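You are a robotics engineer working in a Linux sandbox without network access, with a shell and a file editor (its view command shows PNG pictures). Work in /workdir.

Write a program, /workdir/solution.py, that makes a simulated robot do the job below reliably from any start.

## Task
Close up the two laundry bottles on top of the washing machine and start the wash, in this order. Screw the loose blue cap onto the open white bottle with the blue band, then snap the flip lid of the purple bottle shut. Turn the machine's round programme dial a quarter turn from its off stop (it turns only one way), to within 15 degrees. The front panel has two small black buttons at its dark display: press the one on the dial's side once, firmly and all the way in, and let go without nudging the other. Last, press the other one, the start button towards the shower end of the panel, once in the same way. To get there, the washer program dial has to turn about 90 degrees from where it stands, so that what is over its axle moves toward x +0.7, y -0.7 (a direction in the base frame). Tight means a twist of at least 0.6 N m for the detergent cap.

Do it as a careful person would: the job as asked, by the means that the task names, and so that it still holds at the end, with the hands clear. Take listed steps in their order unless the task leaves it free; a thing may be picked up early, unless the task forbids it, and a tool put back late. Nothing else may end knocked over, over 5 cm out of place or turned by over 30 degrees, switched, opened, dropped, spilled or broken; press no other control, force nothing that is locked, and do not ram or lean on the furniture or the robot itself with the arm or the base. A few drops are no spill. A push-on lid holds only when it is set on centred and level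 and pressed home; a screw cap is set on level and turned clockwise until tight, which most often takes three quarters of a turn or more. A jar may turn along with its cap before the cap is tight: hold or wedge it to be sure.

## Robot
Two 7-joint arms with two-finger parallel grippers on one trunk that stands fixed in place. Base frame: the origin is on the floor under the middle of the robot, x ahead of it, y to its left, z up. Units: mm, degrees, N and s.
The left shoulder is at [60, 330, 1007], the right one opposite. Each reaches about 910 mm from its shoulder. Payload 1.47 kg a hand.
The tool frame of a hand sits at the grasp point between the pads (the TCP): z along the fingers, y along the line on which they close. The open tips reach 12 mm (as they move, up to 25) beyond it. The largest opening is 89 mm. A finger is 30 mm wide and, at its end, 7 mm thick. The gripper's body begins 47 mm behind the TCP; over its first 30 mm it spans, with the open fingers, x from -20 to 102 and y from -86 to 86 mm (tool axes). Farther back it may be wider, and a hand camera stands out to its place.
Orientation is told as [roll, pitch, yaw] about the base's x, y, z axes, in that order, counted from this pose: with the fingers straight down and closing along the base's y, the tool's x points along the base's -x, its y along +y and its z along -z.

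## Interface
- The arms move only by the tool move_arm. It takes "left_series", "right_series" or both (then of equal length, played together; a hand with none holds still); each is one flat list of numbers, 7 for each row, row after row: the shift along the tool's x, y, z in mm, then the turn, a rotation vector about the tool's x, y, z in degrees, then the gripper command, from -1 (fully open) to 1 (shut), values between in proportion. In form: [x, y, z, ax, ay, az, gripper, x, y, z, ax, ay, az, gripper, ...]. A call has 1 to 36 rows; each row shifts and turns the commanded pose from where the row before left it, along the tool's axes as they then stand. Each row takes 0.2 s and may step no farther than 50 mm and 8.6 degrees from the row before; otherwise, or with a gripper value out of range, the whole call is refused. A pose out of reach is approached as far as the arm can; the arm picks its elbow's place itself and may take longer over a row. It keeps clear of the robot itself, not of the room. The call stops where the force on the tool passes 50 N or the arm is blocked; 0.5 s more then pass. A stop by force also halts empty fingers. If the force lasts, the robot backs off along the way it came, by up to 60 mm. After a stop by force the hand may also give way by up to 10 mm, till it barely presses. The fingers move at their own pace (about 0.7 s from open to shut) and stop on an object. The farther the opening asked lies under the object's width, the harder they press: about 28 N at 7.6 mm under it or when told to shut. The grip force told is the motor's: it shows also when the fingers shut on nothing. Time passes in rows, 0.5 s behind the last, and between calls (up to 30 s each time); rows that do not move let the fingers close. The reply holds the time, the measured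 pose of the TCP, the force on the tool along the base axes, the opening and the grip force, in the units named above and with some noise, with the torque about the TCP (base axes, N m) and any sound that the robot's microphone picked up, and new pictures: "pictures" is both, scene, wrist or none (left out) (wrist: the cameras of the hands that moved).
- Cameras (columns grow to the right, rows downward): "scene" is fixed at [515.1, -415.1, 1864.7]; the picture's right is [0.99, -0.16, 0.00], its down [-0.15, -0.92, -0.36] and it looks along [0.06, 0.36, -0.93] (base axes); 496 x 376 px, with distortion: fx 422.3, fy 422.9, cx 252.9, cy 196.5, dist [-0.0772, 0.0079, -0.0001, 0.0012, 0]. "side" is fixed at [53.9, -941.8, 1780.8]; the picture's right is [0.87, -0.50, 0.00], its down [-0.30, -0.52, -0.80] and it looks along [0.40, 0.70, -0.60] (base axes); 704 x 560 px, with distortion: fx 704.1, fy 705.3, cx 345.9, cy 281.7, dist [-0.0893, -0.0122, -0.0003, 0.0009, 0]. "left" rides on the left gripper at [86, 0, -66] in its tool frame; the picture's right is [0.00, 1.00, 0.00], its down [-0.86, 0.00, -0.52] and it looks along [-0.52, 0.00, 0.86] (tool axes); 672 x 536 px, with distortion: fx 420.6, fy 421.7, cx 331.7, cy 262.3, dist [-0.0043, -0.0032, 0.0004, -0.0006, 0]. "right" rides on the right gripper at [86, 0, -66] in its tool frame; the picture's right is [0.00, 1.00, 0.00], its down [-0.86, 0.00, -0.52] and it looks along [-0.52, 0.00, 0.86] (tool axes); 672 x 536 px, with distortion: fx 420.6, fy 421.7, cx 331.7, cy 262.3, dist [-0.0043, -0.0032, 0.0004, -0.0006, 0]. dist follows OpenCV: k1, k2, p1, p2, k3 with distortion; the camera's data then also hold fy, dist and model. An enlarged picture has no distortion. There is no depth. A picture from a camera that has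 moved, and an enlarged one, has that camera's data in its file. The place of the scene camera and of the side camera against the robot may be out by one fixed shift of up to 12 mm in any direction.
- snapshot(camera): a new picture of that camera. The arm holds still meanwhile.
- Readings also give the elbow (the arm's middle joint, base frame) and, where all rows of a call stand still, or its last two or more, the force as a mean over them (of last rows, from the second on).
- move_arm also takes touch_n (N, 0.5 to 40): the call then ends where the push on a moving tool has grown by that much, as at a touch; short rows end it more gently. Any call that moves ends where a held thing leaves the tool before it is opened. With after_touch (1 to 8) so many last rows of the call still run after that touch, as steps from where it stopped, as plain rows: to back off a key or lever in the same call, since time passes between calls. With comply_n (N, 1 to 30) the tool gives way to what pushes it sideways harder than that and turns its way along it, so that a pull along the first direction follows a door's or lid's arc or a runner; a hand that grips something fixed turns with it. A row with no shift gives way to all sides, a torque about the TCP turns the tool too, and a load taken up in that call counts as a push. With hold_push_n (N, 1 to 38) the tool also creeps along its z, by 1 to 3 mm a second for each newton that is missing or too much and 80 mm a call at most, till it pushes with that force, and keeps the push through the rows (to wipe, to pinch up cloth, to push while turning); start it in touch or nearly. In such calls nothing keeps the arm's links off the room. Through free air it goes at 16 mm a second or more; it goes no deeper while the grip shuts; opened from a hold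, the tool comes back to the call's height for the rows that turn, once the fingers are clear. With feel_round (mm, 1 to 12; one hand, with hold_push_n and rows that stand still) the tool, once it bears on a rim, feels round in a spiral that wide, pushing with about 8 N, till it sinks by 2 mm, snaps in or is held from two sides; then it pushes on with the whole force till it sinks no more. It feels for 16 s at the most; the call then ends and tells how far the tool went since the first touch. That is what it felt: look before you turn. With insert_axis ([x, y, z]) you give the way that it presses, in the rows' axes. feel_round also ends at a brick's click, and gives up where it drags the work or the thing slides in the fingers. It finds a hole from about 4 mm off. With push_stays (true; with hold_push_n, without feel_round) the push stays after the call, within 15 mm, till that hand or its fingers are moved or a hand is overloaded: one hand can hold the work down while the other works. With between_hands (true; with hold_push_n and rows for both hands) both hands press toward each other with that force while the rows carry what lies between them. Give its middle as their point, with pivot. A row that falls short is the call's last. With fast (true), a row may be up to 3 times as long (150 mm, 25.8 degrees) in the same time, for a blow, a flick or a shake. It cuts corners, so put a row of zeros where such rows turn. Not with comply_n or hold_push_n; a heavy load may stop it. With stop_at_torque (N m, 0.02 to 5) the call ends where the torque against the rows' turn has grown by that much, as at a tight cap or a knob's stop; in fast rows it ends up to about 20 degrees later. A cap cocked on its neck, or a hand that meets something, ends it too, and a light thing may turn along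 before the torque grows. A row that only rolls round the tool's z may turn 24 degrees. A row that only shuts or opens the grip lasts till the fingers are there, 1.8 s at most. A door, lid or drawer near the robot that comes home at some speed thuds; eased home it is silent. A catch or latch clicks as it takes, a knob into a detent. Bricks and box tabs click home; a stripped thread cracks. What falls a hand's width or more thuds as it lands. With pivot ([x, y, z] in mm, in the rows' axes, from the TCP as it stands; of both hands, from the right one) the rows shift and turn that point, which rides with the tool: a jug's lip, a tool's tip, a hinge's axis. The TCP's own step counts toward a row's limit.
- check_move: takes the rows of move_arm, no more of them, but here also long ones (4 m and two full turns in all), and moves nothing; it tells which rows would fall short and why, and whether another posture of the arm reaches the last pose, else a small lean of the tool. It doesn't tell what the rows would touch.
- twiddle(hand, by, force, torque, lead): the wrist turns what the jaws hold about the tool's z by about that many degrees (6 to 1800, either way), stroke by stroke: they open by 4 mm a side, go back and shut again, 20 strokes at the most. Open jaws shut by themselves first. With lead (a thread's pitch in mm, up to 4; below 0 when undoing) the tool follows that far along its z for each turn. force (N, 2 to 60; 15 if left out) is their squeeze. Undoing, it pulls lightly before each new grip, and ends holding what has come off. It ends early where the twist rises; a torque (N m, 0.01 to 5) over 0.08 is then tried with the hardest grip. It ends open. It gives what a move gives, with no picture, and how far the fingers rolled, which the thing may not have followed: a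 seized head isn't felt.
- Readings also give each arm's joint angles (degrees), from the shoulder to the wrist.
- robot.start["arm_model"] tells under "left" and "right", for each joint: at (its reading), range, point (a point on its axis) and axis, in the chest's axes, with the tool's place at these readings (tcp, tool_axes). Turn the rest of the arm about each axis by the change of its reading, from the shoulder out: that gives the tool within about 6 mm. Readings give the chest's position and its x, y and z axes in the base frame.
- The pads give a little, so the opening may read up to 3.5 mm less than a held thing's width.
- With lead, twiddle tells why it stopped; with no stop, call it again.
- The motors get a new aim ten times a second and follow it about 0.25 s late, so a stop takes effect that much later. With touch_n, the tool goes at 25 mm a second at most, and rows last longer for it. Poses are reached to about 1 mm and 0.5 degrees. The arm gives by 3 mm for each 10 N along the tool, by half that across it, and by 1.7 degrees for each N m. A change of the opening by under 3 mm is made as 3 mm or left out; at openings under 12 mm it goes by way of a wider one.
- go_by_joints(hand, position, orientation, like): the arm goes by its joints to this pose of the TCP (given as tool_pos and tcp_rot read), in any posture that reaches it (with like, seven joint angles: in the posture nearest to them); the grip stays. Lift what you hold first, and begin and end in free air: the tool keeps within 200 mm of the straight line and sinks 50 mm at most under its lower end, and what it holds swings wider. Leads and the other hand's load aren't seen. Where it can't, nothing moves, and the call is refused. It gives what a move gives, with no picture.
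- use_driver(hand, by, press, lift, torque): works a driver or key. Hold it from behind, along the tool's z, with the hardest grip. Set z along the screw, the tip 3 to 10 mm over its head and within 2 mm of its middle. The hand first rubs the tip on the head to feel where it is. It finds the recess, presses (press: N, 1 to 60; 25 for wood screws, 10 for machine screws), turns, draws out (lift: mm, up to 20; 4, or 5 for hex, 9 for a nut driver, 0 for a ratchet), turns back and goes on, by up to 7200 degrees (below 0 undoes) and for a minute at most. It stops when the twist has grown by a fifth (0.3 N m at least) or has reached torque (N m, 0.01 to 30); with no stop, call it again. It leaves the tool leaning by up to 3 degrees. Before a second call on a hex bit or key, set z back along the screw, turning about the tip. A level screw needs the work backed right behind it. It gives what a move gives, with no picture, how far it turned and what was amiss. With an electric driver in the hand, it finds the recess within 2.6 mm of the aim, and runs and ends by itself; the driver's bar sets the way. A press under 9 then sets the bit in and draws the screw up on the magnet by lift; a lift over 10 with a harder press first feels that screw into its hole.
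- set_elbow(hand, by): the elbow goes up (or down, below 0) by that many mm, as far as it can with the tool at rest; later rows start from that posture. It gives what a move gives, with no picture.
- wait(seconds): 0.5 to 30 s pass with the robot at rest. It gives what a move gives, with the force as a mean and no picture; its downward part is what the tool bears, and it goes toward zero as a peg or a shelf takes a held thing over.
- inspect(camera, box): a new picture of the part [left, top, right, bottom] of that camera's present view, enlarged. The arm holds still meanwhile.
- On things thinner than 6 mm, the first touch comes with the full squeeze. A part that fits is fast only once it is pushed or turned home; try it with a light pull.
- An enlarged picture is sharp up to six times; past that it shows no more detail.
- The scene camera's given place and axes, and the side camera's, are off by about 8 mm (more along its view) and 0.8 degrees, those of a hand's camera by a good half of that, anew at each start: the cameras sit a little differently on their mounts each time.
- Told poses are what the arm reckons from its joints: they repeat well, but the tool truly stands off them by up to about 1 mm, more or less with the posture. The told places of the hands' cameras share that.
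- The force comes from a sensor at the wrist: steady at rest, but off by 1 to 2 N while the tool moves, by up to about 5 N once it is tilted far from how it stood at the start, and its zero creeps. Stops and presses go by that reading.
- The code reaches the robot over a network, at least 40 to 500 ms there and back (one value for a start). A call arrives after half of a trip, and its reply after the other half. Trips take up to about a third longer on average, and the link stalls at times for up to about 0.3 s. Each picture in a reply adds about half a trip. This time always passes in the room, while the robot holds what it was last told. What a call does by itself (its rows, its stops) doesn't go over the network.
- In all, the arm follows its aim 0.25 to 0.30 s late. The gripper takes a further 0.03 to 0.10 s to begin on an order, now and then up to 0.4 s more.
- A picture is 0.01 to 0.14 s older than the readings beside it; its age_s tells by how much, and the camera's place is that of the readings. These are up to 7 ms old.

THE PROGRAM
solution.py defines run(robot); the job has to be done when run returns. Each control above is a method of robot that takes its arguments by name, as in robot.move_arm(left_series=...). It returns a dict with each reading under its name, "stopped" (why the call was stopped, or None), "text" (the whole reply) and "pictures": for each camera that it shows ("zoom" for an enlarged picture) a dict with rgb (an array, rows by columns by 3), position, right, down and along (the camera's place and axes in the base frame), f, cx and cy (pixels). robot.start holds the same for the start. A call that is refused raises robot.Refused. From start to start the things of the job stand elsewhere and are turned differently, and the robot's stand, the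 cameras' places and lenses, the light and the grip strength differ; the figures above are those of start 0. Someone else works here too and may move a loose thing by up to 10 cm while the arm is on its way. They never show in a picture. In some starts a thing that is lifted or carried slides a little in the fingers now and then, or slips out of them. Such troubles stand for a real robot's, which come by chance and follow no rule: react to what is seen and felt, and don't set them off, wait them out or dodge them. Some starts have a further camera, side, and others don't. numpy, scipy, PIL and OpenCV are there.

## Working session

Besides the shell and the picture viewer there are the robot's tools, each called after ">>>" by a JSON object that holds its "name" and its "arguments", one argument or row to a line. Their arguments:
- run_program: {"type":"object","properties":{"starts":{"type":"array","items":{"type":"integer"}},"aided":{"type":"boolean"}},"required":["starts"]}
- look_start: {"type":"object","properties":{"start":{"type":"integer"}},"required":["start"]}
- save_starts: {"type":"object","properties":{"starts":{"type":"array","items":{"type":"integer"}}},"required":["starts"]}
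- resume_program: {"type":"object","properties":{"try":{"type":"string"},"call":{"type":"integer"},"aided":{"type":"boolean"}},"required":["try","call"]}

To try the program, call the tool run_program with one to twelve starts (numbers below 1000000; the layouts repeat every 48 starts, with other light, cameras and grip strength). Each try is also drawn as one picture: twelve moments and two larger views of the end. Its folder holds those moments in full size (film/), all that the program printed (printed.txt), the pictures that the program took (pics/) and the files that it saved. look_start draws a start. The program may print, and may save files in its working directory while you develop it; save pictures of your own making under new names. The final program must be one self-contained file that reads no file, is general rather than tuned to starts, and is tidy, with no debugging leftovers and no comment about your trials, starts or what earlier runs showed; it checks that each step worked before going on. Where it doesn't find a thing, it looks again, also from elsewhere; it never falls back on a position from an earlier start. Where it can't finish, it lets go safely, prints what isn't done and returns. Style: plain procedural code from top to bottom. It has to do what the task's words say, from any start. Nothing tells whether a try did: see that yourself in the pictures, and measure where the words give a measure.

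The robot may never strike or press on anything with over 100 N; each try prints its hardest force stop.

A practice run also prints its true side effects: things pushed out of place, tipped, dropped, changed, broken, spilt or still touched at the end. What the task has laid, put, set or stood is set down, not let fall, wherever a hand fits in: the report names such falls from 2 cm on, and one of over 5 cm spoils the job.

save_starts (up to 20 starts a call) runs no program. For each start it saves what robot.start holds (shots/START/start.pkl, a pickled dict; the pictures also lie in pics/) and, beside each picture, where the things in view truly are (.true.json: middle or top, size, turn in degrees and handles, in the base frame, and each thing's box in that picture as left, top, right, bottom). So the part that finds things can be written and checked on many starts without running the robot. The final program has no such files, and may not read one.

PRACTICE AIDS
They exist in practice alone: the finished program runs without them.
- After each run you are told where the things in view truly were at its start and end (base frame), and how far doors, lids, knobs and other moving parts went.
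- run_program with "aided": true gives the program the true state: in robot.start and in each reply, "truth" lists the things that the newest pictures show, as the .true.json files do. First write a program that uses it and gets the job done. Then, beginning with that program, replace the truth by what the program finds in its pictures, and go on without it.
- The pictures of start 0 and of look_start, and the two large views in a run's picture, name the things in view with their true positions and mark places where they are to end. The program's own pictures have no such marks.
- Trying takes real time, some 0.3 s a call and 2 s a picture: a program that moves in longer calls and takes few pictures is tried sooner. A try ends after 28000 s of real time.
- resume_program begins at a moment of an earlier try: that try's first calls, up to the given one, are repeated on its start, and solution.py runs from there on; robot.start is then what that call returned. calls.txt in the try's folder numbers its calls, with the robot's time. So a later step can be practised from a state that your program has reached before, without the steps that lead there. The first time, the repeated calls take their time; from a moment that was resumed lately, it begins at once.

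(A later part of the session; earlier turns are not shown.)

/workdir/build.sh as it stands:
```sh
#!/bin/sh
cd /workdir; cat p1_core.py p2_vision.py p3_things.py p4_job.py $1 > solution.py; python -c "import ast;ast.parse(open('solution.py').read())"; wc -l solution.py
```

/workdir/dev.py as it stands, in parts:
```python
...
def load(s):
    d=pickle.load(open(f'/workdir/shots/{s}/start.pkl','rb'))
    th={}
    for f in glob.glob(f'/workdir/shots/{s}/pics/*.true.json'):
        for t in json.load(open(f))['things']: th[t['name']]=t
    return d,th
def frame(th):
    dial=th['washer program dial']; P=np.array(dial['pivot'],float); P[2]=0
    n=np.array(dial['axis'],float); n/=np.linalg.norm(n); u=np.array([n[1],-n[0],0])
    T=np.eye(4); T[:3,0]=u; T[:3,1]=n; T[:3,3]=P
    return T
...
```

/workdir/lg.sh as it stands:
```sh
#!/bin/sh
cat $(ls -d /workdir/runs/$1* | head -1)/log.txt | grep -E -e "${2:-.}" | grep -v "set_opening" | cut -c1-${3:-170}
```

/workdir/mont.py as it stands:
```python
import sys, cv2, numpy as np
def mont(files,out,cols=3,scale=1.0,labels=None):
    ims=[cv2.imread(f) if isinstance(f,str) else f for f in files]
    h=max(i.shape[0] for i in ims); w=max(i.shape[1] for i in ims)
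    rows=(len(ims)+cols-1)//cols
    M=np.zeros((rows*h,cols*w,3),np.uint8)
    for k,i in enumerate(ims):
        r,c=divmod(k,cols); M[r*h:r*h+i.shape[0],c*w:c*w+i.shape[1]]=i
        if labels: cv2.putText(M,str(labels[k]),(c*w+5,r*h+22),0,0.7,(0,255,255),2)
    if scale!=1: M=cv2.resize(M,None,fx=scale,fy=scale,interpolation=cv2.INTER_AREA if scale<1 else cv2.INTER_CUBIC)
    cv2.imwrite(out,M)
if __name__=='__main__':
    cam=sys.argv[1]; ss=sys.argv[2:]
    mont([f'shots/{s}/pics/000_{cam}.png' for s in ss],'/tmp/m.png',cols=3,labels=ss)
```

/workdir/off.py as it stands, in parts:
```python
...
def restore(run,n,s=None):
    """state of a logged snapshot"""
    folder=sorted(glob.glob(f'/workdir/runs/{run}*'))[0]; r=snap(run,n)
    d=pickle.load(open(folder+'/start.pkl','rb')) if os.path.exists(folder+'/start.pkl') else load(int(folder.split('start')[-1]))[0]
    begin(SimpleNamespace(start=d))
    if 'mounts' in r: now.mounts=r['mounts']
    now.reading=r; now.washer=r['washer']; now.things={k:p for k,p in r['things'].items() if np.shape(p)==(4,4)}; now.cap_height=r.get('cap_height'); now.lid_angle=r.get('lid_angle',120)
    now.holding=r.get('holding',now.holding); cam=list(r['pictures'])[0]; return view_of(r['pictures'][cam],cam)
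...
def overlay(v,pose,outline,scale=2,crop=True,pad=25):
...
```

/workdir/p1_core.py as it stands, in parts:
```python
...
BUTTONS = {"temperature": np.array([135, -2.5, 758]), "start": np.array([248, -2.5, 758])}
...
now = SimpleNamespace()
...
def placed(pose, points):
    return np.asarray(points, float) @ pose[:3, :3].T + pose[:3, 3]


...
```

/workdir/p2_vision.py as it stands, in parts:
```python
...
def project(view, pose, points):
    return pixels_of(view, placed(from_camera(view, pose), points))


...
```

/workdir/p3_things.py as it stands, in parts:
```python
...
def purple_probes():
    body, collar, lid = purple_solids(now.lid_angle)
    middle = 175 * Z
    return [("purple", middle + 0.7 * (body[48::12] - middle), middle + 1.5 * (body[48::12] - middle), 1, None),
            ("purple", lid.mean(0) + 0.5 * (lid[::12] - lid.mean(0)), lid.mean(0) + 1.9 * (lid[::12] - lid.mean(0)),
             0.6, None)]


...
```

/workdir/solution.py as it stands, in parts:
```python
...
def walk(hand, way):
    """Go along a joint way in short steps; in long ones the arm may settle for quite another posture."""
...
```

View /workdir/runs/030_start15501/film.png

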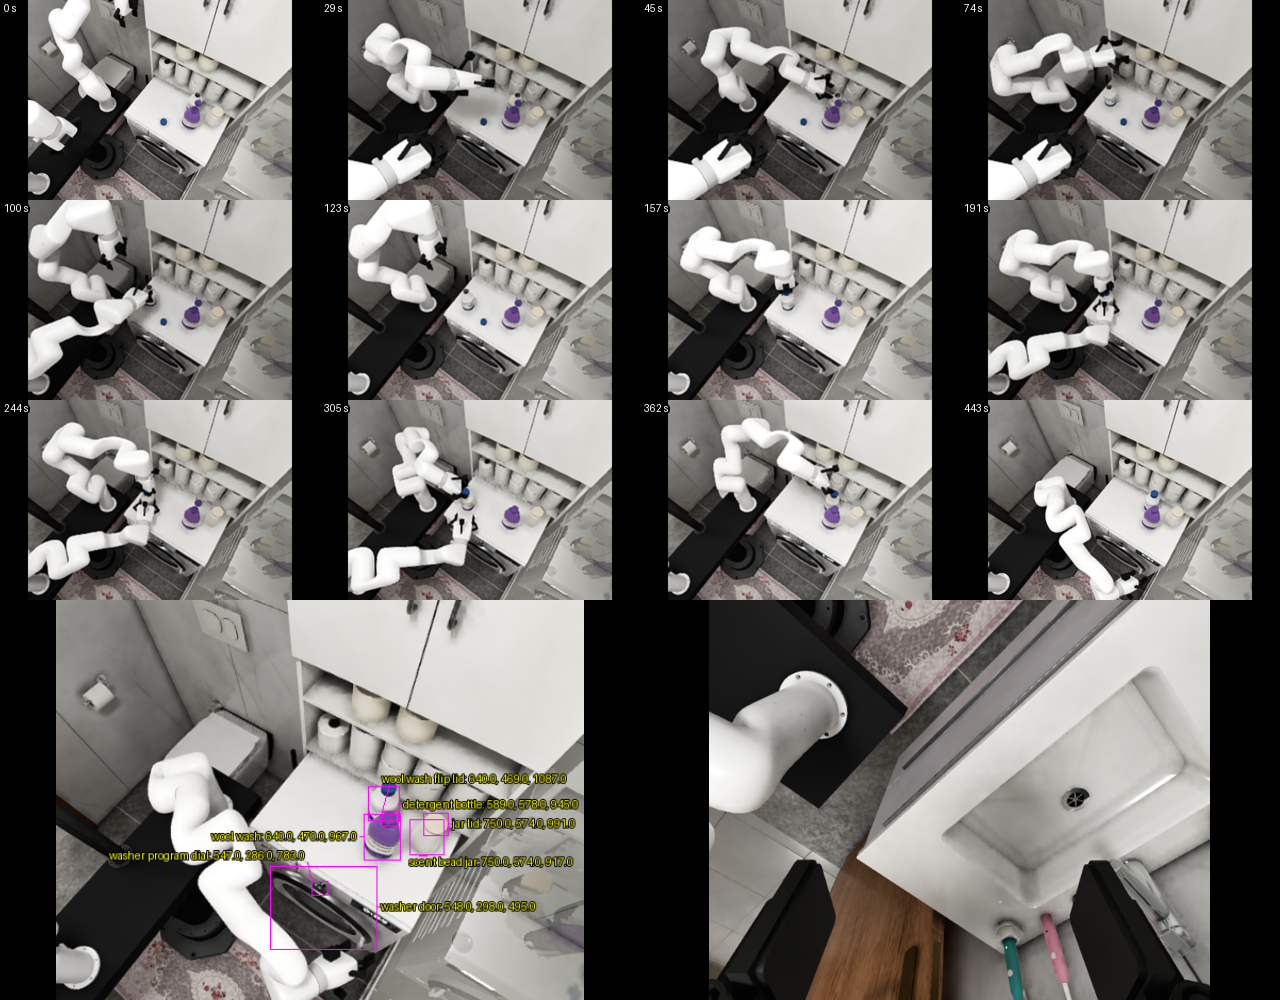

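```bash
cd /workdir && export OMP_NUM_THREADS=1 OPENBLAS_NUM_THREADS=1; cat > t53.py <<'EOF'
exec(open('/workdir/off.py').read())
for folder in sorted(glob.glob('/workdir/runs/%s*' % sys.argv[1])):
    s = int(folder.split('start')[-1]); d, th = load(s % 48); T = frame(th)
    files = sorted(glob.glob(folder + '/s[0-9]*.pkl')); out = []
    for f in (files[-6], files[-2]):
        r = pickle.load(open(f, 'rb'))
        if 'panel' not in r['things']: continue
        E = np.linalg.inv(T) @ r['washer'] @ r['things']['panel']; n = 'start' if f == files[-2] else 'temperature'
        out.append('%s %s' % (n[:4], placed(E, BUTTONS[n]) - BUTTONS[n]))
    print(s, s % 48, *out)
d, th = load(0); print({k: v for k, v in th.items() if 'washer start' in k})
EOF
python t53.py 030; python t53.py 029 | head -12
```

```text
14457 9 temp [-0.4  0.4  1.3] star [-0.6 -0.6  2.3]
14754 18 temp [-0.5  1.   1.1] star [-1.4  1.6  1.5]
15382 22 temp [-0.1  0.9  1.8] star [-0.5  0.2  1.9]
15448 40 temp [ 0.4  2.5 -1.5] star [-0.1  0.1  2.4]
15501 45 temp [-0.5 -0.1  0.8] star [-1.6 -0.4  2.4]
15536 32 temp [-1.7  1.4  1.7] star [ 2.7  0.7 -3.8]
15585 33 temp [-1.7  1.7  2.8] star [-0.4  0.4  0.9]
15627 27 temp [-2.4  1.7 -1.9] star [ 0.2 -0.4 -0.8]
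15676 28 temp [-1.4  2.2  0.2] star [0.2 0.7 1.3]
15726 30 temp [-0.1  0.6  0.3] star [-0.6 -0.5  1.1]
15778 34 temp [-0.1 -0.3 -0.5] star [ 0.  -0.5  0.4]
15828 36 temp [-1.6  2.2 -1.7] star [0.3 0.1 0.2]
{'washer start button': {'name': 'washer start button', 'centre': [811.0, -313.0, 758.0], 'handles': [[810.0, -314.0, 758.0]], 'moves': 'slides', 'axis': [0.71, 0.71, 0.0], 'now': -0.0, 'shut_open': [0.0, 3.0], 'box': [102, 311, 116, 327]}}
14405 5 temp [-0.4  0.4 -1.4] star [-1.3 -0.7  0.9]
14457 9
14506 10 temp [-0.4  0.1 -1.7] star [-0.7 -1.5  0.2]
14557 13 temp [1.4 0.1 0.6] star [ 0.6 -1.   0.9]
14606 14 temp [-3.2  2.9 -1.8] star [-0.6  1.1 -0.6]
14655 15 temp [-0.1  0.5  0.8] star [-0.9 -0.4  1.6]
14704 16 temp [-0.6  2.  -0.1] star [0.1 1.8 1.1]
14754 18
14803 19 temp [ 0.   0.1 -0.6] star [ 0.1 -0.8 -0.2]
14855 23 temp [-0.8  0.4  1.1] star [-0.5 -0.2  1.8]
14904 24 temp [-0.8  1.2 -1.1] star [-0.8  0.1  0.5]
14953 25 temp [-0.  -0.4 -0.3] star [-1.7 -1.2  1.3]
```

```bash
cd /workdir && export OMP_NUM_THREADS=1 OPENBLAS_NUM_THREADS=1; ./lg.sh 030_start15536 "press_button|go |see.*panel|digits" 150 | tail -22 | head -12; cat > t54.py <<'EOF'
exec(open('/workdir/off.py').read())
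ims = []
for run in ('030_start15536', '030_start15382'):
    files = sorted(glob.glob('/workdir/runs/%s/s[0-9]*.pkl' % run))
    for f in files[-4:-2]:
        n = int(f[-7:-4]); v = restore(run, n); P = now.things['panel']
        im = overlay(v, P, panel_outline, 1, crop=False)
        b = project(v, P, BUTTONS['start'][None])[0]; cv2.drawMarker(im, tuple(np.round(b).astype(int).tolist()), (0, 255, 255), cv2.MARKER_CROSS, 8)
        ims.append(im)
cv2.imwrite('/tmp/flip.png', np.vstack([np.hstack(ims[:2]), np.hstack(ims[2:])]))
EOF
python t54.py
```

```text
   go right True head135 dip90 gap96 res61 score39 calls1 cpu0.0
   go left False head19 dip21 gap23 res26 score18 calls4 cpu0.2
   go left True head19 dip21 gap23 res24 score18 calls1 cpu0.1
   see#157 panel 0.76 [ 3.7 -0.1 -1.7] yaw-0.3
#158 t336 press_button/approach  l p[232.  -93.9 780. ] F[-0.  -0.5 -0.8] Tz0.06 w88.7  
   see#159 panel 0.79 [ 4.2 -0.2 -2.3] yaw-0.3
   see#161 panel 0.82 [ 4.1 -0.3 -2.1] yaw-0.3
digits change 0.07 hidden 0.40
#162 t342 attempt/press_button  l p[253.1 -42.9 754.4] F[ 0.1 -0.3 -0.9] Tz0.07 w0.0  
#163 t344 attempt/press_button  l p[252.9 -35.7 754.2] F[ 1.1 -2.3 -0.9] Tz0.03 w0.0  
#164 t346 attempt/press_button  l p[252.9 -34.1 754.2] F[ 0.3 -4.1 -0.7] Tz0.08 w0.0 click 
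#165 t347 attempt/press_button  l p[252.8 -33.1 754.5] F[ 0.7 -6.5 -0.7] Tz0.06 w0.0  
```

View /tmp/flip.png

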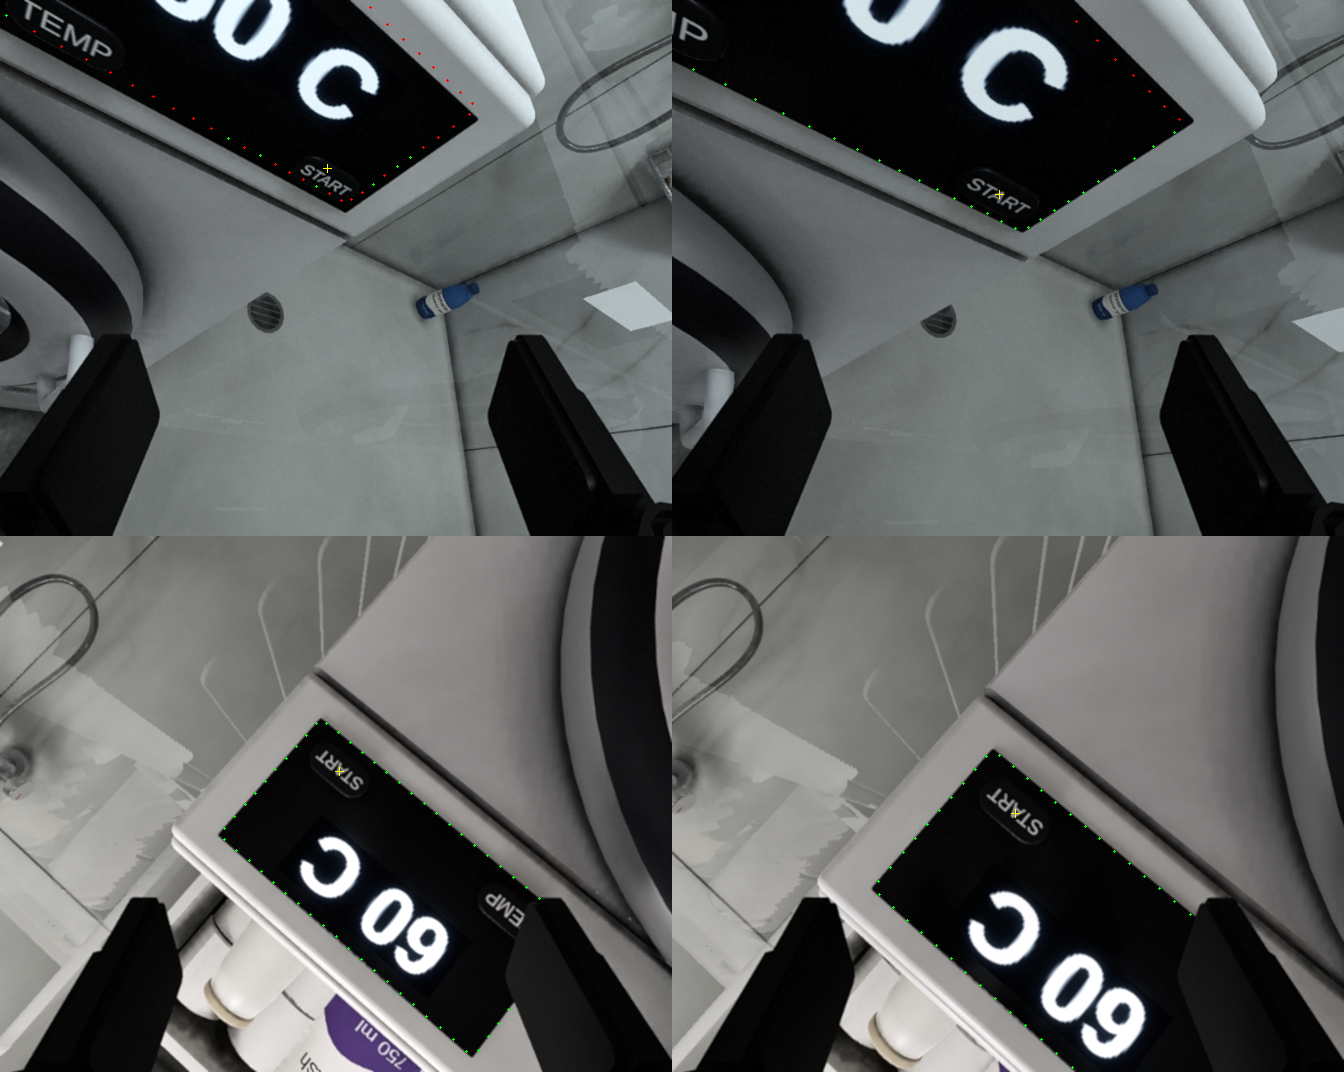

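```bash
cd /workdir && mkdir -p bak4 && cp p?_*.py bak4/ && ./build.sh && awk 'length>120{print FILENAME": "FNR": "length}' solution.py; python - <<'EOF'
import ast, re, collections
src = open('/workdir/solution.py').read(); t = ast.parse(src)
names = collections.Counter(n.id for n in ast.walk(t) if isinstance(n, ast.Name) and isinstance(n.ctx, ast.Load))
for n in t.body:
    if isinstance(n, (ast.FunctionDef, ast.ClassDef)) and not names[n.name]: print('unused def', n.name)
    if isinstance(n, ast.Assign):
        for x in ast.walk(n.targets[0]):
            if isinstance(x, ast.Name) and not names[x.id]: print('unused const', x.id)
    if isinstance(n, (ast.Import, ast.ImportFrom)):
        for a in n.names:
            if not names[a.asname or a.name]: print('unused import', a.name)
for f in ast.walk(t):
    if isinstance(f, ast.FunctionDef):
        st = {n.id for n in ast.walk(f) if isinstance(n, ast.Name) and isinstance(n.ctx, ast.Store)} | {a.arg for a in f.args.args}
        ld = {n.id for n in ast.walk(f) if isinstance(n, ast.Name) and isinstance(n.ctx, ast.Load)}
        if st - ld - {'_'}: print(f.name, st - ld - {'_'})
attrs = collections.Counter((n.attr, type(n.ctx).__name__) for n in ast.walk(t) if isinstance(n, ast.Attribute) and isinstance(n.value, ast.Name) and n.value.id == 'now')
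print([a for a, c in attrs if c == 'Store' and (a, 'Load') not in attrs])
print(re.findall(r'.*(?:open\(|pickle|truth|trial|layout|debug).*', src))
EOF
python -m pyflakes solution.py 2>&1 | head
```

```text
1494 solution.py
purple_probes {'collar'}
[]
[]
python3.13: No module named pyflakes
```

```bash
cd /workdir && sed -i 's/    body, collar, lid = purple_solids(now.lid_angle)$/    body, _, lid = purple_solids(now.lid_angle)/' p3_things.py && grep -n "purple_solids(" p3_things.py && ./build.sh dbg.py; python -c "
for k,l in zip(range(340,352),(37,39,42,43,44,46,3,6,8,47,0,26)): print(48*k+l, end=', ')"
```

```text
59:def purple_solids(angle):
67:    body, collar, lid = purple_solids(now.lid_angle if angle is None else angle)
103:    body, _, lid = purple_solids(now.lid_angle)
1587 solution.py
16357, 16407, 16458, 16507, 16556, 16606, 16611, 16662, 16712, 16799, 16800, 16874, 
```

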